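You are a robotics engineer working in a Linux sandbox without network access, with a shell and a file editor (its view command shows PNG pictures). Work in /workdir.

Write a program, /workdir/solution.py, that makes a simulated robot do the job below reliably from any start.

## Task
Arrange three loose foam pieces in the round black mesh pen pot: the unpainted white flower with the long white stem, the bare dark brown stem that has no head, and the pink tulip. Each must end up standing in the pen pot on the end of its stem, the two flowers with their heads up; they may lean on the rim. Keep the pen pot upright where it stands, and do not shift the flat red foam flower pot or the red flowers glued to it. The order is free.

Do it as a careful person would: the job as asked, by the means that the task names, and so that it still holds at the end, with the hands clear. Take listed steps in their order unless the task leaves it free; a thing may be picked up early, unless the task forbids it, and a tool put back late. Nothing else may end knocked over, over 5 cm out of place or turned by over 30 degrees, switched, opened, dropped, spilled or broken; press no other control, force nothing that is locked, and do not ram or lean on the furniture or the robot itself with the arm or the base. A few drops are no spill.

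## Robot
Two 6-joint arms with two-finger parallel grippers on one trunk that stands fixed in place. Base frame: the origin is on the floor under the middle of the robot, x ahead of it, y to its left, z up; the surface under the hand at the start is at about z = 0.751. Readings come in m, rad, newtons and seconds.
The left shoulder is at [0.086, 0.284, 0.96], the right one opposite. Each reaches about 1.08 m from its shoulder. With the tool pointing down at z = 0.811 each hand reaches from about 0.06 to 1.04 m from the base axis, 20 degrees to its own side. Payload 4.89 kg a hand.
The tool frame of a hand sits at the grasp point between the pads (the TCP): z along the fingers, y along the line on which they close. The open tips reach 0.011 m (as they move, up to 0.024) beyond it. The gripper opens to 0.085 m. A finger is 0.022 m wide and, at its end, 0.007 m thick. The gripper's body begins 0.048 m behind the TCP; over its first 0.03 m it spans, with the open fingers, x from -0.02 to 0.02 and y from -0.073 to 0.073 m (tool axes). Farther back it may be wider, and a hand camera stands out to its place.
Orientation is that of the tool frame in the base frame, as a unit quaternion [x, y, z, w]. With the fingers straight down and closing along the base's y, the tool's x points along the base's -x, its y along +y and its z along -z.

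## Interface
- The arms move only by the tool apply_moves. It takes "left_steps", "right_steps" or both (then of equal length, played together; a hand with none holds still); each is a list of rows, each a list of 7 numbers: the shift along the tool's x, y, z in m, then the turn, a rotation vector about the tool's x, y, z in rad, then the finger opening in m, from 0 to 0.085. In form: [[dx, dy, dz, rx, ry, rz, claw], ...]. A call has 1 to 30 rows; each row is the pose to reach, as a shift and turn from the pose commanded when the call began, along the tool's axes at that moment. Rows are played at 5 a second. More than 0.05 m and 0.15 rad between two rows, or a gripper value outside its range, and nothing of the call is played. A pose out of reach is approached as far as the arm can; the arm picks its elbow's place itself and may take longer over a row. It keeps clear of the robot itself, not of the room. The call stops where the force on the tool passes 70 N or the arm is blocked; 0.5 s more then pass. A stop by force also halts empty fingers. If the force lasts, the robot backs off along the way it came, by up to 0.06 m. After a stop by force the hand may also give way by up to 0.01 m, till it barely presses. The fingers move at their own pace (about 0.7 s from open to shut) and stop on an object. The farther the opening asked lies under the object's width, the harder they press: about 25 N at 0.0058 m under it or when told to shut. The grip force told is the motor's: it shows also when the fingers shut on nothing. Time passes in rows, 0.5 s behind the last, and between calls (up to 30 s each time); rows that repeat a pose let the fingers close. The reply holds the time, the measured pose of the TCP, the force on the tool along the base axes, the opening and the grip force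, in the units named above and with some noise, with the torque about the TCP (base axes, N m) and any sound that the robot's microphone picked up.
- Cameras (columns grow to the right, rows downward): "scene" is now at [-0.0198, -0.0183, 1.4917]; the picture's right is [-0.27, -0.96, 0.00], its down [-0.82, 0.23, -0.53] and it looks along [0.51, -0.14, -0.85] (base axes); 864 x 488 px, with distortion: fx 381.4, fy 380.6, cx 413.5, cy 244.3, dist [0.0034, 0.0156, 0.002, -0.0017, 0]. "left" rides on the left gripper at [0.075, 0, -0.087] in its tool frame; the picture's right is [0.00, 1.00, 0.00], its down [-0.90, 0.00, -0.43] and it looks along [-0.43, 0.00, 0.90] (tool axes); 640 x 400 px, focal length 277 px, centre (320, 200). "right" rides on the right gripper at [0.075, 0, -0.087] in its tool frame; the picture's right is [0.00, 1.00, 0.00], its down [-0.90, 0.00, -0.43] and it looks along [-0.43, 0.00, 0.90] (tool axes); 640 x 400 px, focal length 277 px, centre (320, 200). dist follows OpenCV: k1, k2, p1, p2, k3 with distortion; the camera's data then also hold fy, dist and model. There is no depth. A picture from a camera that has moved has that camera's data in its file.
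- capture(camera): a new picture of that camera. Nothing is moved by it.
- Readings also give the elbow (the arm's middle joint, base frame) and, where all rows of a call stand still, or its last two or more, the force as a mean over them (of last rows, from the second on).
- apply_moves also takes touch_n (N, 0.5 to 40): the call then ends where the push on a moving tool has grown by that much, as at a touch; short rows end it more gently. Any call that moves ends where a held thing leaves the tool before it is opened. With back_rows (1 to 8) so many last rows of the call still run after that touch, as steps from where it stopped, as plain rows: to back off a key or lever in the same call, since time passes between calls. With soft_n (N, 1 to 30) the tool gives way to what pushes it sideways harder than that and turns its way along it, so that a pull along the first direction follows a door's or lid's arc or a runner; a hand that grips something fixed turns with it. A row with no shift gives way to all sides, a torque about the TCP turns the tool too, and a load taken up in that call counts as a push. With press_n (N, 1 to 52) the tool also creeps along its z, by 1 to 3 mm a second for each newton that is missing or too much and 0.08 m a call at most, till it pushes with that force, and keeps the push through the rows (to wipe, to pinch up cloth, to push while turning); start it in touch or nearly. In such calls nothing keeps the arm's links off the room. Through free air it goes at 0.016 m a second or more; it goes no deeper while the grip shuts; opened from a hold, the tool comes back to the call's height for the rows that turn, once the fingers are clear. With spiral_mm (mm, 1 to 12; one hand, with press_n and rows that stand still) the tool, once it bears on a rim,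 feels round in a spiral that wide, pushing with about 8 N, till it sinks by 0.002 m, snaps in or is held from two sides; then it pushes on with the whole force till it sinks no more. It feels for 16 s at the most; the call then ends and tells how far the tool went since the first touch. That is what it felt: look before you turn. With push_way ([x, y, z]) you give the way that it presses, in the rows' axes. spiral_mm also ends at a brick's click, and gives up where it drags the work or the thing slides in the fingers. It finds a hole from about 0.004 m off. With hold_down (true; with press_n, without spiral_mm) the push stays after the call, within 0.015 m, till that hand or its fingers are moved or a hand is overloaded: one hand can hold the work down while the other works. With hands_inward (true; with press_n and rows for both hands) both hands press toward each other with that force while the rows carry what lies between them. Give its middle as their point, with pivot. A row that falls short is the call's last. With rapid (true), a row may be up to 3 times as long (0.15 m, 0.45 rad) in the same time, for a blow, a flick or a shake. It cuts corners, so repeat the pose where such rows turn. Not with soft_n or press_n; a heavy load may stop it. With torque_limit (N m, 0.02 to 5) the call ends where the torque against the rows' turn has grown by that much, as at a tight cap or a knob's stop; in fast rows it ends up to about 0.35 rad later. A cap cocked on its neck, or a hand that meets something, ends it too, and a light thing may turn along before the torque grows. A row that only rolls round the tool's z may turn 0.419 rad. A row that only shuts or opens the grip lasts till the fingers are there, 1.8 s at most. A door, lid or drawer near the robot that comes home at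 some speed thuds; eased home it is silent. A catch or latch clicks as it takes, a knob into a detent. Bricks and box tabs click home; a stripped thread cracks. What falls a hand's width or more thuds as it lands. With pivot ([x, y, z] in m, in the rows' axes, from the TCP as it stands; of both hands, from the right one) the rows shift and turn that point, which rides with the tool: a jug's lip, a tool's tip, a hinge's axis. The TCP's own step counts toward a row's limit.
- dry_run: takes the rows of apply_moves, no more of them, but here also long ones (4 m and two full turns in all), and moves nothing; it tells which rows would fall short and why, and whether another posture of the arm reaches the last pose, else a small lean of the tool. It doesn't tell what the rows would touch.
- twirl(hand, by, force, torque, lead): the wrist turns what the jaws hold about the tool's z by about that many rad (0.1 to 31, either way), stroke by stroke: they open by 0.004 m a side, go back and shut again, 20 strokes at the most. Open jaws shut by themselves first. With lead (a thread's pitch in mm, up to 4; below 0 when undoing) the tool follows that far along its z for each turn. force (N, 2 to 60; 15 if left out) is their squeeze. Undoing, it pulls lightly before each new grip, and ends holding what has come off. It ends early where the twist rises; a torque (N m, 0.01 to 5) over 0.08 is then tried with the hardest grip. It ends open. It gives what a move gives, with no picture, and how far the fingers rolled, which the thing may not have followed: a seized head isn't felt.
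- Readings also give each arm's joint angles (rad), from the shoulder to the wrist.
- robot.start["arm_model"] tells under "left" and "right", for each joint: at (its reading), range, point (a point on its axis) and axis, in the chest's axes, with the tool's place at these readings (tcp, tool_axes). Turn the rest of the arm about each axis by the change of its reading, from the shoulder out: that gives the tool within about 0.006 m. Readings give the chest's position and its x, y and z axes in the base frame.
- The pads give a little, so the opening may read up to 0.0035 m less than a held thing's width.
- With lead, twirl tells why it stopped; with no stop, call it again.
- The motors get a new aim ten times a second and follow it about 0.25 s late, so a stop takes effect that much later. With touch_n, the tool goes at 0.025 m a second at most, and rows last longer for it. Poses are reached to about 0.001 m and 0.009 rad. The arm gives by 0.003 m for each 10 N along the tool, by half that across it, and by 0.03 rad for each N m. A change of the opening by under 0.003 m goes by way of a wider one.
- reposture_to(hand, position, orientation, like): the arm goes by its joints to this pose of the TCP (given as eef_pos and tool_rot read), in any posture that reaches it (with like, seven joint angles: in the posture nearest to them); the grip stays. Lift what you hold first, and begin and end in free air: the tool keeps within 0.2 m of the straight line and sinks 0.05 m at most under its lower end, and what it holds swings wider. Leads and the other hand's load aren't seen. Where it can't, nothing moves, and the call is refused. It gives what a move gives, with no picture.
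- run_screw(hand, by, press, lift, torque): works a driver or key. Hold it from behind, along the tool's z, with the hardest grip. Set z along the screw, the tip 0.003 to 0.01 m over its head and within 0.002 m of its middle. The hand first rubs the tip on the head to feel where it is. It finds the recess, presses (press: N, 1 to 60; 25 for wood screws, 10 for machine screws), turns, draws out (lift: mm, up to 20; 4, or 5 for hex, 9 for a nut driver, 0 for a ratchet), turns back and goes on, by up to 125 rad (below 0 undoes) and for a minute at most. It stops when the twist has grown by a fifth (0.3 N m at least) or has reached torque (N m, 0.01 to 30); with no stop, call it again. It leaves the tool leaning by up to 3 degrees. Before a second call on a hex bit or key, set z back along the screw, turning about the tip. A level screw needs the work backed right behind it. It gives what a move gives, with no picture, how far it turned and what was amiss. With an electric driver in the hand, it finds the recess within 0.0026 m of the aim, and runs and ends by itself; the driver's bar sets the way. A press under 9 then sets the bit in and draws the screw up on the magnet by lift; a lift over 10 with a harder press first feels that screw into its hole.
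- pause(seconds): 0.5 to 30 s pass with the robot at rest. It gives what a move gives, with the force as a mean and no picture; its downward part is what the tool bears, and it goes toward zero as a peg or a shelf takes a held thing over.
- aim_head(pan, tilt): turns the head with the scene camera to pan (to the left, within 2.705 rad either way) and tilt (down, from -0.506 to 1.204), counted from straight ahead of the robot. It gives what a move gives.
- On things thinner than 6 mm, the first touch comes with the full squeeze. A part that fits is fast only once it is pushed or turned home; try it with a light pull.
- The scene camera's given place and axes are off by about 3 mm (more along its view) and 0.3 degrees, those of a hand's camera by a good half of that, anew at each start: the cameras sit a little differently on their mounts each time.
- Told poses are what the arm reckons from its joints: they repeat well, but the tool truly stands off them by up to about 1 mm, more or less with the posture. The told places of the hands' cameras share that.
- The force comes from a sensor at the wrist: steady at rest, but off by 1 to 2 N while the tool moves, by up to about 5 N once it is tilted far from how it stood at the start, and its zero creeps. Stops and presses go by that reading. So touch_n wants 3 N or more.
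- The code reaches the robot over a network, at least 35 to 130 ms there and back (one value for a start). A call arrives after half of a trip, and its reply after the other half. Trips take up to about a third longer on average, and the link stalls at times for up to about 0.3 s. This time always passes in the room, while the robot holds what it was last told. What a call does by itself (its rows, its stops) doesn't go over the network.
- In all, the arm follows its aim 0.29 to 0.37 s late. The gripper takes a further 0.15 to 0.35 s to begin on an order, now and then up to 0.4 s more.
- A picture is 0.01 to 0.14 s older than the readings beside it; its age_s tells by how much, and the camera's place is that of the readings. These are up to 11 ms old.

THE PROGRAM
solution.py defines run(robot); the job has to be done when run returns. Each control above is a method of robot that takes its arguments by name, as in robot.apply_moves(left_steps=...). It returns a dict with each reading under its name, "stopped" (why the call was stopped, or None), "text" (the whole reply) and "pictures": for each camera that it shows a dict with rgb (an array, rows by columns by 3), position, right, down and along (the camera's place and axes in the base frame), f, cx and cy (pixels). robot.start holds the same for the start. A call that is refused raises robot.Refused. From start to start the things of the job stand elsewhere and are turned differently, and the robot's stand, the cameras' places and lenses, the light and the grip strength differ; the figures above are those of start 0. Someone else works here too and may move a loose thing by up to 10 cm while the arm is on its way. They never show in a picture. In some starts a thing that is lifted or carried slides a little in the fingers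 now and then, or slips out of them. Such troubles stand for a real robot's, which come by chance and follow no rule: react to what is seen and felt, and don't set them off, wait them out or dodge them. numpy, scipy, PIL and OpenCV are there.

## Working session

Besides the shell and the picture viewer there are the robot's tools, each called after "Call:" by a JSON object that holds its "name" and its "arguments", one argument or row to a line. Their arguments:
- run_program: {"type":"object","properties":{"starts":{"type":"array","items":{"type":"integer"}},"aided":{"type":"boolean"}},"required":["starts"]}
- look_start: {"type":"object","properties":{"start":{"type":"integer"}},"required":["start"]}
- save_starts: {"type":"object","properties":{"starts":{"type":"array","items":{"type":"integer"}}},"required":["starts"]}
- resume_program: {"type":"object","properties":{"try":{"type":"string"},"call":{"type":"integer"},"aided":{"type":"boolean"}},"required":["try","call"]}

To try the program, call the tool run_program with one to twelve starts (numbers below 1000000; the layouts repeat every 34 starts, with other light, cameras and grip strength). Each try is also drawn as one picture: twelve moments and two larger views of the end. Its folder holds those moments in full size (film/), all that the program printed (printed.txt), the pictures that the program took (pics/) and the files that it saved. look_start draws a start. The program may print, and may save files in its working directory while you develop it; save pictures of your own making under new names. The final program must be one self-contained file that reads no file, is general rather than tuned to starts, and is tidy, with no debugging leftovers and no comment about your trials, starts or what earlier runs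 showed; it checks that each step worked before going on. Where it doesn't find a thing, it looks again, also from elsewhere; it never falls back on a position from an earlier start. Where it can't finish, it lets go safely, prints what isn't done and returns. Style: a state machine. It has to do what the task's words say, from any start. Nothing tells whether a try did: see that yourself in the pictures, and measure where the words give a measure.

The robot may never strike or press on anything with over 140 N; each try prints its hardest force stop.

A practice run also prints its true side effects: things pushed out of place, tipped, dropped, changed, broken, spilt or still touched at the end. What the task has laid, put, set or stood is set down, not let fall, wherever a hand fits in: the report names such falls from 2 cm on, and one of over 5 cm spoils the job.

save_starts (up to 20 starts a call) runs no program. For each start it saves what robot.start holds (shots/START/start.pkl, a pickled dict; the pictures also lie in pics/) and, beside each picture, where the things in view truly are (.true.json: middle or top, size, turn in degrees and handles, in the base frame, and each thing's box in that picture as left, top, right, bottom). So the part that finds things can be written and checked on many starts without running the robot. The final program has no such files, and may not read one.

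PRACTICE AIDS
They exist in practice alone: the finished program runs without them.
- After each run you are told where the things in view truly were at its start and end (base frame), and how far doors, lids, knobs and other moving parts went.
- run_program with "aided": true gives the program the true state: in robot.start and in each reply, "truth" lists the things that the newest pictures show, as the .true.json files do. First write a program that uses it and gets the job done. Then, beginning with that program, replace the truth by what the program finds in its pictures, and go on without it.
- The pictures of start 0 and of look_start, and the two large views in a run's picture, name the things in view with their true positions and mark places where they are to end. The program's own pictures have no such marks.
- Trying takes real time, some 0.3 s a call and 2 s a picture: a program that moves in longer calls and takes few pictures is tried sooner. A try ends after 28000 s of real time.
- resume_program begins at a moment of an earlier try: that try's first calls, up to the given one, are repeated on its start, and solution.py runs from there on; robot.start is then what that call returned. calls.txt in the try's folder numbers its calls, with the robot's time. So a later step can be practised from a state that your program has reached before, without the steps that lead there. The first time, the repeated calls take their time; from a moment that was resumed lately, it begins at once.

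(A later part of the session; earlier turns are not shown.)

```bash
cd /workdir/dev && cat p4_plan.py
```

```text
# ---------------------------------------------------------------------- planning

FREE_AIR = CLUTTER_TOP + 0.015      # hands and loads travel above this height
PICK_PLAY = 0.014                   # how much wider than the stem the fingers come down
RELEASE_OPENING = 0.044
GRIP_STYLES = [(0.6, False), (0.45, False), (0.75, False), (0.3, False),    # (tilt, camera
               (0.4, True), (0.25, True), (0.1, False), (0.1, True)]        # toward the top)
UPRIGHT_STYLES = [(0.0, False), (0.0, True)]

Pick = namedtuple("Pick", "arm grip station symmetry")
Stand = namedtuple("Stand", "score way hover deep halfway leaning settled")
Plan = namedtuple("Plan", "score pick stand")
NO_PLAN = Plan(-0.05, None, None)


class Status(Enum):
    LOOSE = auto()
    UNCHECKED = auto()
    STANDING = auto()


@dataclass(eq=False)
class Piece:
    shape: Shape
    pose: np.ndarray = None
    status: Status = Status.LOOSE
    handled: bool = False
    setbacks: int = 0
    false_leads: list = field(default_factory=list)

    def balls(self):
        return self.shape.balls.at(self.pose)

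    def lift(self):
        return shift(max(FREE_AIR + 0.01 - self.balls().lowest(), 0.02) * Z)

    def leeway(self):
        """The slide and turn by which a measured pose may be off; the table keeps it level."""
        askew = abs(self.pose[2, 2]) < 0.99999
        return (0.002, 0.0015, 0.0015 * askew), (0.05 * askew, 0.01 * askew, 0.01)


def grip_on(shape, station, face, tilt, turned):
    """The tool pose in the shape's frame that pinches the stem with the fingertips.

    The fingers slant toward the foot, so they point downward once the piece is upright.
    """
    along, normal = shape.tangent(station), face * Z
    z = -normal * np.cos(tilt) - along * np.sin(tilt)
    x = normal * np.sin(tilt) - along * np.cos(tilt)
    corner = shape.middle(station) - (shape.thickness / 2 - 0.0015) * normal
    place = corner - fingertip(shape.width(station)) * z + FINGER_HALF_WIDTH * x
    return pose_of(np.c_[x, np.cross(z, x), z], place) @ FLIPS[int(turned)]


def pick_tools(piece, grip):
    """Tool poses for a pick: in free air, just short of the piece, on it, and lifted."""
    on = piece.pose @ grip
    normal = -np.sign(grip[2, 2]) * piece.pose[:3, 2]
    near = shift(0.03 * normal) @ on
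    high = shift(0.03 * normal + max(FREE_AIR + 0.015 - near[2, 3], 0) * Z) @ near
    return np.array([high, near, on, piece.lift() @ on])


def backed_off(tools):
    return shift(0.01 * Z) @ tools @ shift(-0.07 * Z)


def stands_in(pot, shape, others, toward=0.0, within=np.pi, count=1000):
    """Random ways to lower a shape upright into the pot and lean it on the rim.

    Each follows a chord of the pot: the foot goes to one end, the stem leans on the other.
    """
    radius = shape.width(shape.stations[10]) / 2
    reach = POT_INSIDE - radius - 0.003
    way, twist = toward + RANDOM.uniform(-within, within, count), RANDOM.normal(0, 0.4, count)
    lane = RANDOM.uniform(-0.92, 0.92, count) * reach
    half = np.sqrt(reach ** 2 - lane ** 2)
    entry = half * RANDOM.uniform(-0.6, 0.2, count)
    lean = np.arctan2(2 * half, POT_RIM - POT_FLOOR)

    def poses(along, height, tilt):
        foot = np.stack([along, lane, np.full(count, height - TABLE)], -1)
        turn = rotation(np.outer(tilt, Y)) @ rotation(np.outer(twist, Z))
        return pose_of(rotation(np.outer(way, Z)), pot) @ pose_of(turn, foot) @ shape.stance()

    descent = [poses(entry, height, 0 * lean)
               for height in np.linspace(POT_RIM + 0.035, POT_FLOOR + 0.018, 4)]
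    halfway = poses((entry - half) / 2, POT_FLOOR + 0.012, lean / 2)
    leaning = poses(-half, POT_FLOOR + 0.006, lean)
    settled = poses(-half, POT_FLOOR + 0.006, lean + 0.07)
    gap = POT_INSIDE - radius - np.hypot(entry, lane)
    for step in (leaning, halfway, *descent):
        free = gap > -0.003
        gap[free] = np.minimum(gap[free], shape.balls.at(step[free]).gap(others))
    score = 1.5 * np.minimum(gap, 0.005) + 0.02 * lean - 0.002 * np.abs(twist)
    chosen = [index for index in np.argsort(-score)[:count // 5] if gap[index] > -0.003]
    columns = score, way, descent[0], descent[-1], halfway, leaning, settled
    return Stand(*(column[chosen] for column in columns))


class World:
    """What is known of the table and the arms, and the motions that it leaves room for."""

    def __init__(self, robot):
        self.arms = [Arm(robot, side) for side in SIDES]
        self.pieces = [Piece(shape) for shape in (TULIP, WHITE_FLOWER, BROWN_STEM)]
        self.pot = None

    def other(self, arm):
        return self.arms[arm is self.arms[0]]

    def nearer_arm(self, place):
        return self.arms[int(place[1] < 0)]

    def move_pot(self, place):
        """Note the pot's place; what stands in it goes along with a real move."""
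        for piece in self.pieces:
            if piece.status is not Status.LOOSE and norm(place - self.pot) > 0.003:
                piece.pose = shift(place - self.pot) @ piece.pose
        self.pot = place

    def stands(self, piece):
        """Whether the piece goes down through the pot's mouth to its floor, with its top up."""
        foot = lower_end(piece.shape, piece.pose)[0]
        spine = carry(piece.pose, piece.shape.spine)
        at_rim = spine[np.argmin(np.abs(spine[:, 2] - POT_RIM))]
        inside = norm(np.array([foot, at_rim])[:, :2] - self.pot[:2], axis=1).max() < POT_OUTSIDE + 0.006
        return inside and foot[2] < POT_FLOOR + 0.025 and unit(at_rim - foot)[2] > 0.65

    def waiting(self):
        """The pieces still to stand: the short one first, then one that a flower would overhang."""
        loose = [piece for piece in self.pieces if piece.status is Status.LOOSE]
        return sorted(loose, key=lambda piece: (
            len(piece.shape.head) > 0,
            0.2 if piece.pose is None else min(norm(piece.pose[:3, 3] - self.pot), 0.2)))

    def rivals(self, piece):
        """What could be mistaken for this piece: the more distinctive ones, and those in the pot."""
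        ahead = self.pieces[:self.pieces.index(piece)]
        return [other.balls() for other in self.pieces
                if other.pose is not None and (other in ahead or other.status is not Status.LOOSE)]

    @contextmanager
    def supposing(self):
        """Inside this block the arms count as parked; poses given to pieces are undone after it."""
        poses, tools = [piece.pose for piece in self.pieces], [arm.tool for arm in self.arms]
        for arm in self.arms:
            arm.tool = arm.rest
        try:
            yield
        finally:
            for piece, pose in zip(self.pieces, poses):
                piece.pose = pose
            for arm, tool in zip(self.arms, tools):
                arm.tool = tool

    def things(self, but=None):
        known = [piece.balls() for piece in self.pieces if piece.pose is not None and piece is not but]
        return Balls.union(known + [MAST])

    def crowd(self, piece):
        """What the piece must leave room for in the pot: the others, the loose ones also when lifted."""
        loose = [other for other in self.waiting() if other is not piece and other.pose is not None]
        lifted = [other.balls().at(other.lift()).grown(0.02) for other in loose]
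        return Balls.union([self.things(but=piece), *lifted])

    def room(self, arm, tools, opening, floor, margin, load=None, but=None, reserved=()):
        """For each tool pose, the least clearance beyond the margins; below zero is too tight."""
        joints = arm.joints(tools)
        room = 0.1 * np.minimum(joints - JOINT_LIMITS[:, 0], JOINT_LIMITS[:, 1] - joints).min(-1)
        near = room > -0.02
        links, hand = arm.chain(joints[near])[1], hand_balls(opening)
        hand = (hand if load is None else Balls.union([hand, load])).at(tools[near])
        shoulder, forearm, wrist = (links.part(part) for part in (Arm.SHOULDER, Arm.FOREARM, Arm.WRIST))
        outer, other, things = Balls.union([forearm, wrist]), self.other(arm), self.things(but)
        robot = [MAST, other.body(), *reserved] + ([other.reach_of_load()] if other.load else [])
        gaps = [room[near], hand.lowest() - floor, outer.lowest() - FREE_AIR,
                Balls.union([links, hand]).gap(Balls.union(robot)) - 0.03,
                hand.gap(Balls.union([shoulder, forearm])) - 0.01, wrist.gap(shoulder) - 0.015,
                hand.gap(things) - margin, outer.gap(things) - 0.025]
        if self.pot is not None:
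            gaps.append(hand.gap_to_pot(self.pot) - margin)
        room[near] = np.min(gaps, 0)
        return room

    def room_to_travel(self, arm, tools, reserved=()):
        return self.room(arm, tools, arm.opening, FREE_AIR, 0.02, arm.load, reserved=reserved)

    def route(self, arm, goal):
        """A clear path to the goal: straight if that will do, else ever more arched."""
        ends = np.array([arm.tool, goal])
        (first, last), (here, there) = arm.joints(ends), ends[:, :3, 3]
        tight = np.clip(self.room_to_travel(arm, ends), (-1, -0.02), 0) - 0.002
        share = (1 - np.cos(np.linspace(0, np.pi, 60)))[:, None] / 2
        arch = np.abs(np.sin(np.pi * share))
        for attempt in range(400):
            wild = min(attempt / 100, 1)
            pace = share ** np.exp(RANDOM.normal(0, 0.5 * wild, 6))
            tools = arm.chain(first + pace * (last - first) + arch * RANDOM.normal(0, 0.4 * wild, 6))[0]
            swung = RANDOM.uniform(0, wild ** 2)
            detour = wild * (RANDOM.normal(0, 0.08, 3) + RANDOM.uniform(0, 0.25) * Z)
            tools[:, :3, 3] = (swung * tools[:, :3, 3] + (1 - swung) * (here + share * (there - here))
                               + arch ** 0.7 * detour)
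            steps = inv(tools[:-1]) @ tools[1:]
            rows = np.maximum(norm(steps[:, :3, 3], axis=1) / 0.04, norm(turn_of(steps), axis=1) / 0.11)
            gone = np.r_[0, np.cumsum(rows)]
            needed = np.minimum(tight[0] + 0.004 * gone, tight[1] + 0.004 * (gone[-1] - gone))
            smooth = np.abs(np.diff(arm.joints(tools), axis=0)).max() < 0.5
            if smooth and (self.room_to_travel(arm, tools) >= np.minimum(needed, 0)).all():
                marks = np.linspace(0, gone[-1], int(gone[-1]) + 2)[1:]
                index, rest = np.divmod(np.interp(marks, gone, np.arange(60)) - 1e-9, 1)
                index, rest = index.astype(int), rest[:, None]
                return tools[index] @ pose_of(rotation(rest * turn_of(steps[index])),
                                              rest * steps[index, :3, 3])
        raise Setback(f"the {arm.side} arm has no clear way")

    def viewpoints(self, arm, points, axis, elevations, reserved=()):
        """Two tool poses whose camera shows the points from different sides of the axis."""
        count, target = 2500, (points.min(0) + points.max(0)) / 2
        around, roll = RANDOM.uniform(-np.pi, np.pi, (2, count))
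        elevation, distance = RANDOM.uniform(*elevations, count), 0.24 + RANDOM.exponential(0.08, count)
        gaze = (rotation(np.outer(around, Z)) @ rotation(np.outer(elevation + np.pi / 2, Y))
                @ rotation(np.outer(roll, Z)))
        cameras = pose_of(gaze @ rotation(-0.2 * X), target - distance[:, None] * gaze[:, :, 2])
        cameras = cameras[self.room_to_travel(arm, cameras @ inv(HAND_CAMERA), reserved) > 0.008][:500]
        if len(cameras) < 2:
            raise Setback(f"the {arm.side} hand has no room to look")
        tools, eyes = cameras @ inv(HAND_CAMERA), cameras[:, :3, 3]
        sights = carry(inv(cameras), points)
        shown = (np.abs(sights[..., :2]) < sights[..., 2:] * (1.05, 0.65)).all(-1) & (sights[..., 2] > 0.16)
        shown &= ~blocked(sights, hand_balls(arm.opening).at(inv(HAND_CAMERA)))
        shown &= ~blocked(sights, Balls.union([self.other(arm).body(), self.things()]).at(inv(cameras)))
        merit = 1.5 * shown.mean(1) - 0.8 * norm(eyes - target, axis=1)
        sides, joints = unit(np.cross(eyes - target, axis)), arm.joints(tools)
        pairs = merit[:, None] + merit + np.minimum(np.abs(np.cross(sides, axis) @ sides.T), 0.85)
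        pairs -= 0.06 * (np.abs(joints - arm.joints(arm.tool)).max(1)[:, None]
                         + np.abs(joints[:, None] - joints).max(2))
        return tools[list(np.unravel_index(np.argmax(pairs), pairs.shape))]

    def best_stand(self, piece, pick, stands):
        """The one of the stands that suits this arm and grip best, or None."""
        arm = pick.arm
        poses = np.array(stands[2:]) @ pick.symmetry
        tools = np.concatenate([poses @ pick.grip, backed_off(poses[-1:] @ pick.grip)])
        joints = arm.joints(tools)
        room = self.room(arm, tools, RELEASE_OPENING, POT_RIM - 0.008, 0.004, but=piece).min(0)
        usable = (room > 0) & (np.ptp(joints, axis=0).max(1) < 1.5)
        if not usable.any():
            return None
        from_own_side = tools[0, :, 1, 2] * arm.mirror[1]
        score = stands.score + 0.3 * np.minimum(room, 0.015) + 0.005 * from_own_side
        best = np.argmax(np.where(usable, score, -np.inf))
        return Stand(score[best], stands.way[best], *poses[:, best])

    def plan_stand(self, piece, pick, toward):
        """Where in the pot the piece goes as it sits in the fingers, leaning about that way."""
        for within, count in ((0.2, 1000), (np.pi, 3000)):
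            stands = stands_in(self.pot, piece.shape, self.crowd(piece), toward, within, count)
            stand = self.best_stand(piece, pick, stands)
            if stand:
                return stand
        return None

    def picks(self, piece, stations, styles):
        """The ways to take the piece up that there is room for, as (merit, pick), best first."""
        shape, found = piece.shape, []
        ways = [(0.001 * (rank + 2 * place), symmetry @ grip_on(shape, station, face, *style),
                 station * symmetry[0, 0], symmetry)
                for symmetry, face, (place, station), (rank, style)
                in product(shape.symmetries, (1, -1), enumerate(stations), enumerate(styles))]
        tools = np.stack([pick_tools(piece, grip) for _, grip, _, _ in ways], 1)
        opening = shape.width(stations[0]) + PICK_PLAY
        for arm in self.arms:
            room = self.room(arm, tools, opening, TABLE - 0.02, 0.008, but=piece).min(0)
            usable = (room > 0) & (np.ptp(arm.joints(tools), axis=0).max(1) < 1.5)
            stretch = norm(backed_off(tools[2])[:, :3, 3] - arm.base * arm.mirror, axis=1)
            merit = 0.3 * np.minimum(room, 0.015) - 0.01 * stretch
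            merit += RANDOM.normal(0, 0.0007 * piece.setbacks, len(ways))
            found += [(merit[index] - ways[index][0], Pick(arm, *ways[index][1:]))
                      for index in np.flatnonzero(usable)]
        return sorted(found, key=lambda entry: -entry[0])

    def best_plan(self, piece, picks, **sampling):
        stands = stands_in(self.pot, piece.shape, self.crowd(piece), **sampling)
        best = NO_PLAN
        for number, (merit, pick) in enumerate(picks):
            if best.pick and number >= 10:
                break
            stand = self.best_stand(piece, pick, stands)
            if stand and merit + stand.score > best.score:
                best = Plan(merit + stand.score, pick, stand)
        return best

    def plan(self, piece):
        """How to take and stand the piece so that the pieces after it find room too."""
        later = [other for other in self.waiting() if other is not piece and other.pose is not None]
        picks = self.picks(piece, piece.shape.grips, GRIP_STYLES)
        plans = [self.best_plan(piece, picks, toward=way, within=np.pi / 12, count=250)
                 for way in np.linspace(0, 2 * np.pi, 12, endpoint=False)]

        def outlook(plan):
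            total = plan.score
            with self.supposing():
                piece.pose = plan.stand.leaning
                for other in later:
                    plan = self.best_plan(other, self.picks(other, other.shape.grips, GRIP_STYLES))
                    total += plan.score
                    other.pose = plan.stand.leaning if plan.pick else other.pose
            return total

        return max((plan for plan in plans if plan.pick), key=outlook, default=NO_PLAN)

    def plan_shift(self, piece, view):
        """A pick for a piece that lies awkwardly, and a handier pose on the bare table for it."""
        shape, count = piece.shape, 600
        face = FLIPS[0 if piece.pose[2, 2] > 0 else 2]
        moves = np.c_[RANDOM.uniform((0, -0.2), (0.15, 0.2), (count, 2)), np.zeros(count)]
        places = np.r_[piece.pose[:2, 3], TABLE + shape.thickness / 2] + sorted(moves, key=norm)
        poses = pose_of(rotation(np.outer(RANDOM.uniform(-np.pi, np.pi, count), Z)), places) @ face
        laid = shape.balls.at(poses)
        vacated = norm(laid.centres[:, :, None] - piece.balls().centres, axis=-1).min(-1) < 0.02
        bare = (vacated | (view.cue_at(laid.centres, WOOD) > 0.3)).all(1)
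        poses = poses[bare & (laid.gap_to_pot(self.pot) > 0.05)
                      & (laid.gap(self.things(but=piece)) > 0.03)]
        picks = self.picks(piece, sorted(shape.stations[3:-1:2], key=abs), UPRIGHT_STYLES)
        for pose in poses[:60]:
            with self.supposing():
                piece.pose = pose
                movers = [pick for _, pick in picks if self.room(
                    pick.arm, pick_tools(piece, pick.grip), RELEASE_OPENING, TABLE - 0.02, 0.008,
                    but=piece).min() > 0.003]
                onward = self.picks(piece, shape.grips[:1], GRIP_STYLES[:1]) if movers else []
                if onward and self.best_plan(piece, onward).pick:
                    return movers[0], pose
        raise Setback("it lies where neither hand can take it")
```

```bash
cd /workdir/dev && cat p5_job.py
```

```text
# ----------------------------------------------------------------- state machine

WORK_AREA = (np.array([0.5, 0, TABLE]), 0.68)    # centre and radius of what the hands reach
TOUCH = 5                                        # N
SETBACKS_A_PIECE, SETBACKS_IN_ALL = 10, 28


class State(Enum):
    PREPARE = auto()
    FIND_POT = auto()
    SURVEY = auto()
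    SEARCH = auto()
    INSPECT = auto()
    APPROACH = auto()
    GRIP = auto()
    CARRY = auto()
    AIM = auto()
    LOWER = auto()
    RELEASE = auto()
    LAY_DOWN = auto()
    VERIFY = auto()
    RECOVER = auto()
    FINISH = auto()
    DONE = auto()


class Job:
    """Each state is the method of its name; it returns the next state or raises Setback."""

    def __init__(self, robot):
        self.robot, self.world = robot, World(robot)
        self.mount_errors = {"scene": np.zeros(3)}
        self.setbacks = 0
        self.piece = self.pick = self.stand = self.bed = self.overview = None
        self.views = []

    def run(self):
        state = State.PREPARE
        while state is not State.DONE:
            try:
                state = getattr(self, state.name.lower())()
            except (Setback, self.robot.Refused) as trouble:
                print(f"{state.name}{f' ({self.piece.shape.name})' if self.piece else ''}: {trouble}")
                self.setbacks += 1
                if self.piece:
                    self.piece.setbacks += 1
                state = State.RECOVER if self.setbacks < SETBACKS_IN_ALL else State.FINISH

    # States

    def prepare(self):
        for arm in self.world.arms:
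            self.mount_errors[arm.side] = find_mount_error(self.robot.start["pictures"][arm.side], arm.tool)
        self.robot.aim_head(pan=0.0, tilt=1.0)
        return State.FIND_POT

    def find_pot(self):
        """Sight the pot from afar, then measure its place from close by."""
        self.park(*self.world.arms)
        for view, centre, radius in self.outlooks():
            for guess in sight_pot(view, centre, radius)[:2]:
                views = self.look_twice(self.world.nearer_arm(guess), pot_points(guess), Z, (0.85, 1.2))
                place = find_pot_near(views, guess)
                if place is not None:
                    self.world.move_pot(place)
                    return State.SURVEY
                self.park(*self.world.arms)
        raise Setback("the pen pot is not to be seen")

    def survey(self):
        """See where things lie now, and choose the next piece."""
        world = self.world
        self.park(*world.arms)
        if any(piece.status is Status.UNCHECKED for piece in world.pieces):
            return State.VERIFY
        hopeful = [piece for piece in world.pieces
                   if piece.status is Status.LOOSE and piece.setbacks < SETBACKS_A_PIECE]
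        if not hopeful:
            return State.FINISH
        self.overview = self.look("scene")
        for piece in hopeful:
            nearby = [] if piece.pose is None else [(self.overview, piece.pose[:3, 3], 0.18)]
            self.locate(piece, [*nearby, (self.overview, *WORK_AREA)], piece.handled)
        self.piece = next(piece for piece in world.waiting() if piece in hopeful)
        place = find_pot_near([self.overview], world.pot)
        if place is not None and norm(place - world.pot) > 0.02:
            self.find_pot()
        return State.SEARCH if self.piece.pose is None else State.INSPECT

    def search(self):
        """Look from elsewhere for a piece that the survey did not show."""
        piece = self.piece
        self.locate(piece, self.outlooks(), any_face=True)
        self.park(*self.world.arms)
        if piece.pose is not None:
            return State.INSPECT
        if piece.handled:
            self.suspect_in_pot(piece)
        piece.setbacks += 3
        raise Setback("it is not to be seen on the table")

    def inspect(self):
        """Measure the piece's pose with a hand camera."""
        piece = self.piece
        place, axis = piece.pose[:3, 3], piece.pose[:3, 0]
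        self.views = self.look_twice(self.world.nearer_arm(place), piece.balls().centres, axis, (0.95, 1.4))
        seen = find_lying(self.views, piece.shape, place, 0.14, piece.handled or piece.pose[2, 2] < 0,
                          self.world.rivals(piece))
        if seen.rating < RECOGNISED:
            piece.false_leads.append(piece.pose)
            piece.pose = None
            raise Setback("a closer look does not show it there")
        piece.pose, piece.false_leads = seen.pose, []
        return State.APPROACH

    def approach(self):
        """Plan the grip and bring the fingers over the stem, watching that it stays put."""
        world, piece = self.world, self.piece
        with world.supposing():
            (_, self.pick, self.stand), bed = world.plan(piece), piece.pose
            if self.pick is None:
                self.pick, bed = world.plan_shift(piece, self.overview)
        self.bed = bed, pick_tools(Piece(piece.shape, bed), self.pick.grip)
        arm = self.pick.arm
        self.park(world.other(arm))
        arm.set_fingers(piece.shape.width(self.pick.station) + PICK_PLAY)
        self.travel(arm, pick_tools(piece, self.pick.grip)[0])
        self.check_unmoved(arm, piece)
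        arm.follow(between(arm.tool, pick_tools(piece, self.pick.grip)[1], 0.015))
        self.check_unmoved(arm, piece)
        return State.GRIP

    def grip(self):
        """Close on the stem with just enough force, and lift it."""
        piece, (arm, grip, station, _) = self.piece, self.pick
        _, _, on, lifted = pick_tools(piece, grip)
        arm.follow(between(arm.tool, on, 0.004), tolerance=0.003, touch_n=TOUCH)
        arm.pinch(piece.shape.width(station))
        arm.load, piece.pose, piece.handled = piece.shape.balls.at(inv(grip)), None, True
        arm.follow(between(arm.tool, lifted, 0.012))
        return State.CARRY if self.stand else State.LAY_DOWN

    def carry(self):
        """Bring the piece upright over the pot."""
        arm = self.pick.arm
        self.park(self.world.other(arm))
        self.stand = self.world.plan_stand(self.piece, self.pick, self.stand.way)
        if self.stand is None:
            raise Setback("there is no way into the pot with this grip")
        self.travel(arm, self.stand.hover @ self.pick.grip)
        return State.AIM

    def aim(self):
        """With the free hand's camera, measure the pot and how the piece sits in the fingers."""
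        world, shape, stand = self.world, self.piece.shape, self.stand
        arm, grip, station, symmetry = self.pick
        ahead = [stand.deep @ grip, stand.settled @ grip, backed_off(stand.settled @ grip)]
        reserved = [*map(arm.body, ahead), *map(shape.balls.at, (stand.halfway, stand.settled))]
        points = np.r_[carry(stand.hover @ symmetry, shape.spine[:13:2]), pot_points(world.pot)]
        views = self.look_twice(world.other(arm), points, Z, (0.65, 1.05), reserved)
        self.measure_pot(views)
        views.append(self.look(arm.side))
        believed = arm.tool @ inv(grip)
        pose = fit_held(views, shape, believed, station)
        if rate_edges(views, shape, pose) > HELD_SEEN:
            self.pick = self.pick._replace(grip=inv(pose) @ arm.tool)
            arm.load = shape.balls.at(inv(self.pick.grip))
        if parted(shape, pose, believed) > 0.05:
            raise Setback("it has swivelled in the fingers")
        if self.pick.grip is grip or rate_upright(views, shape, pose, lower_end(shape, pose)[1], True) < HELD_SEEN:
            raise Setback("it does not show clearly in the fingers")
        stand = world.plan_stand(self.piece, self.pick, stand.way)
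        if stand is None:
            raise Setback("there is no way into the pot from here")
        self.stand = stand
        return State.LOWER

    def lower(self):
        """Lower the piece into the pot and lean it over to the rim."""
        arm, grip = self.pick.arm, self.pick.grip
        self.travel(arm, self.stand.hover @ grip)
        self.check_aim()
        arm.follow(between(arm.tool, self.stand.deep @ grip, 0.005), tolerance=0.004, touch_n=TOUCH)
        self.check_aim()
        arm.follow(through([arm.tool, self.stand.halfway @ grip, self.stand.leaning @ grip], 0.005),
                   touch_n=TOUCH)
        return State.RELEASE

    def release(self):
        """Let the piece sink against the rim, and draw the fingers away without touching it."""
        arm = self.pick.arm
        for piece in self.world.pieces:
            if piece is self.piece or piece.status is Status.STANDING:
                piece.status = Status.UNCHECKED
        self.piece.pose = self.stand.settled
        arm.open_toward(self.stand.settled @ self.pick.grip, RELEASE_OPENING)
        arm.follow(between(arm.tool, backed_off(arm.tool), 0.01))
        return State.VERIFY

    def lay_down(self):
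        """Lay the held piece on its bed: where it was taken from, or a handier place."""
        arm, piece = self.pick.arm, self.piece
        pose, (_, near, on, lifted) = self.bed
        self.travel(arm, lifted)
        arm.follow(between(arm.tool, near, 0.012))
        arm.follow(between(arm.tool, shift(0.001 * Z) @ on, 0.003), tolerance=0.018, touch_n=TOUCH)
        piece.pose = pose
        arm.open_toward(arm.tool, arm.opening + PICK_PLAY)
        arm.follow(through([arm.tool, near, lifted], 0.015))
        piece.setbacks += 1
        return State.SURVEY

    def verify(self):
        """See whether each piece left in the pot stands on its floor with the top up."""
        world, arm = self.world, self.pick.arm
        doubtful = [piece for piece in world.pieces if piece.status is Status.UNCHECKED]
        astray = {}
        for attempt, observer in enumerate((world.other(arm), arm, world.other(arm))):
            points = [pot_points(world.pot)] + [piece.balls().centres[::2] for piece in doubtful]
            if attempt:
                self.park(world.other(observer))
                points.append(world.pot + 0.27 * Z + 0.14 * heading(np.arange(8) * np.pi / 4))
            views = self.look_twice(observer, np.concatenate(points), Z, (0.7, 1.15))
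            self.measure_pot(views)
            for piece in doubtful:
                seen = find_standing(views, piece.shape, piece.pose, world.pot)
                if seen.rating > RECOGNISED:
                    piece.pose, astray[piece] = seen.pose, views
                    if world.stands(piece):
                        piece.status = Status.STANDING
            doubtful = [piece for piece in doubtful if piece.status is Status.UNCHECKED]
            if not doubtful:
                return State.SURVEY
        for piece in doubtful:
            print(f"VERIFY ({piece.shape.name}): it is not seen standing in the pot")
            piece.status, piece.pose = Status.LOOSE, piece.pose if piece in astray else None
            piece.setbacks += 1
        for piece in doubtful:
            if piece in astray and piece.setbacks < SETBACKS_A_PIECE:
                self.piece, self.views = piece, astray[piece]
                return State.APPROACH
        return State.SURVEY

    def recover(self):
        """Get both hands into free air and go on from what they hold."""
        world = self.world
        for arm in world.arms:
            if arm.lost_load():
                self.note_drop(arm)
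            self.withdraw(arm)
        if any(arm.load is not None for arm in world.arms):
            return State.CARRY if self.stand and self.piece.setbacks % 5 else State.LAY_DOWN
        return State.FIND_POT if world.pot is None else State.SURVEY

    def finish(self):
        for arm in self.world.arms:
            for step in (self.withdraw, self.empty, self.park):
                try:
                    step(arm)
                except (Setback, self.robot.Refused) as trouble:
                    print(f"FINISH: {trouble}")
        undone = [piece.shape.name for piece in self.world.pieces if piece.status is not Status.STANDING]
        print(f"Not done. Not seen standing in the pen pot: {', '.join(undone)}." if undone
              else "All three pieces stand in the pen pot.")
        return State.DONE

    # Looking

    def look(self, camera):
        reply, arms = self.robot.capture(camera=camera), self.world.arms
        for arm in arms:
            arm.note(reply)
        body = Balls.union([arm.body() for arm in arms])
        return View(reply["pictures"][camera], self.mount_errors[camera], body)

    def look_twice(self, arm, points, axis, elevations, reserved=()):
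        """Views of the points from two sides of the axis."""
        for retries in (2, 1, 0):
            try:
                views = []
                for tool in self.world.viewpoints(arm, points, axis, elevations, reserved):
                    self.travel(arm, tool)
                    views.append(self.look(arm.side))
                return views
            except Setback:
                if not retries:
                    raise

    def outlooks(self):
        """Views of the table with the area that each covers: from the head, then the hands."""
        yield self.look("scene"), *WORK_AREA
        for across, ahead in ((-0.35, 0.45), (-0.05, 0.65), (0.05, 0.45), (0.4, 0.45)):
            centre = np.array([ahead, across, TABLE])
            arm = self.world.nearer_arm(centre)
            self.park(self.world.other(arm))
            ring = centre + 0.25 * heading(np.arange(12) * np.pi / 6)
            for view in self.look_twice(arm, ring, X, (1.0, 1.45)):
                yield view, centre, 0.35

    def locate(self, piece, outlooks, any_face):
        """Note the piece's likeliest pose, or none; each false lead makes it harder to convince."""
        best = UNSEEN
        for view, *area in outlooks:
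            seen = find_lying([view], piece.shape, *area, any_face, self.world.rivals(piece), piece.false_leads)
            best = max(best, seen, key=lambda sighting: sighting.rating)
            if best.rating > CONFIRMED:
                break
        needed = min(GLIMPSED + 0.04 * len(piece.false_leads), CONFIRMED)
        piece.pose = best.pose if best.rating > needed else None

    def measure_pot(self, views):
        place = find_pot_near(views, self.world.pot)
        if place is None:
            raise Setback("the pen pot does not show clearly")
        self.world.move_pot(place)

    def check_unmoved(self, arm, piece):
        """Confirm from the hand's present place that the piece has stayed, and refine its pose."""
        view, shape = self.look(arm.side), piece.shape
        pose = fit_piece(self.views + [view], shape, piece.pose, *piece.leeway(),
                         shape.middle(self.pick.station))
        head_gone = len(shape.head) and match_piece(view, shape, pose)[TOP] < HEAD_SEEN
        if head_gone or not match_piece(view, shape, pose, any_edge=True)[WEAKEST] > STALK_SEEN:
            raise Setback("it has been moved")
        self.views.append(view)
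        piece.pose = pose

    def check_aim(self):
        """Confirm that the pot has stayed and that the piece has not slid in the fingers."""
        shape, (arm, grip, station, _) = self.piece.shape, self.pick
        views = [self.look(self.world.other(arm).side), self.look(arm.side)]
        place = find_pot_near(views[:1], self.world.pot)
        if place is not None and norm(place - self.world.pot) > 0.006:
            raise Setback("the pen pot has moved")
        believed = arm.tool @ inv(grip)
        pose = fit_held(views, shape, believed, station)
        before, after = (rate_edges(views[:1], shape, tried) for tried in (believed, pose))
        foot = lower_end(shape, believed)[0]
        slide = norm(np.cross(lower_end(shape, pose)[0] - foot, unit(foot - views[0].eye)))
        if after > before + 0.12 and slide > (0.005 if foot[2] > POT_RIM else 0.012):
            raise Setback("it has slid in the fingers")

    def note_drop(self, arm):
        """Expect a piece that has left the fingers in the pot, or else on the table below."""
        piece, pose, arm.load = self.piece, arm.tool @ inv(self.pick.grip), None
        foot = lower_end(piece.shape, pose)[0]
        if self.stand and upright(pose) and norm((foot - self.world.pot)[:2]) < 2 * POT_OUTSIDE:
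            piece.pose, piece.status = self.stand.settled, Status.UNCHECKED
        else:
            piece.pose = shift((*pose[:2, 3], TABLE))

    def suspect_in_pot(self, piece):
        """Have the pot checked for a piece that has gone missing."""
        leaning = pose_of(rotation(0.5 * Y), (-0.028, 0, POT_FLOOR + 0.004 - TABLE)) @ piece.shape.stance()
        piece.pose = pose_of(rotation(RANDOM.uniform(-np.pi, np.pi) * Z), self.world.pot) @ leaning
        piece.status = Status.UNCHECKED

    # Moving

    def travel(self, arm, goal):
        arm.follow(self.world.route(arm, goal))

    def park(self, *arms):
        for arm in sorted(arms, key=lambda arm: -self.world.room_to_travel(arm, arm.rest[None])[0]):
            if norm((arm.tool - arm.rest)[:3, 3]) > 0.02:
                self.travel(arm, arm.rest)
            if arm.claw < WIDE_OPEN and arm.load is None:
                arm.set_fingers(WIDE_OPEN)

    def withdraw(self, arm):
        """Rise into free air, if the hand or its load is down among the things."""
        hand = hand_balls(arm.opening)
        lack = FREE_AIR - min(part.at(arm.tool).lowest() for part in (hand, arm.load or hand))
        if arm.load is None and arm.squeeze > 2:
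            arm.set_fingers(arm.opening + PICK_PLAY)
        if lack > 0:
            arm.follow(between(arm.tool, shift((lack + 0.01) * Z) @ arm.tool, 0.012))

    def empty(self, arm):
        if arm.load is not None:
            self.lay_down()


def run(robot):
    Job(robot).run()
```

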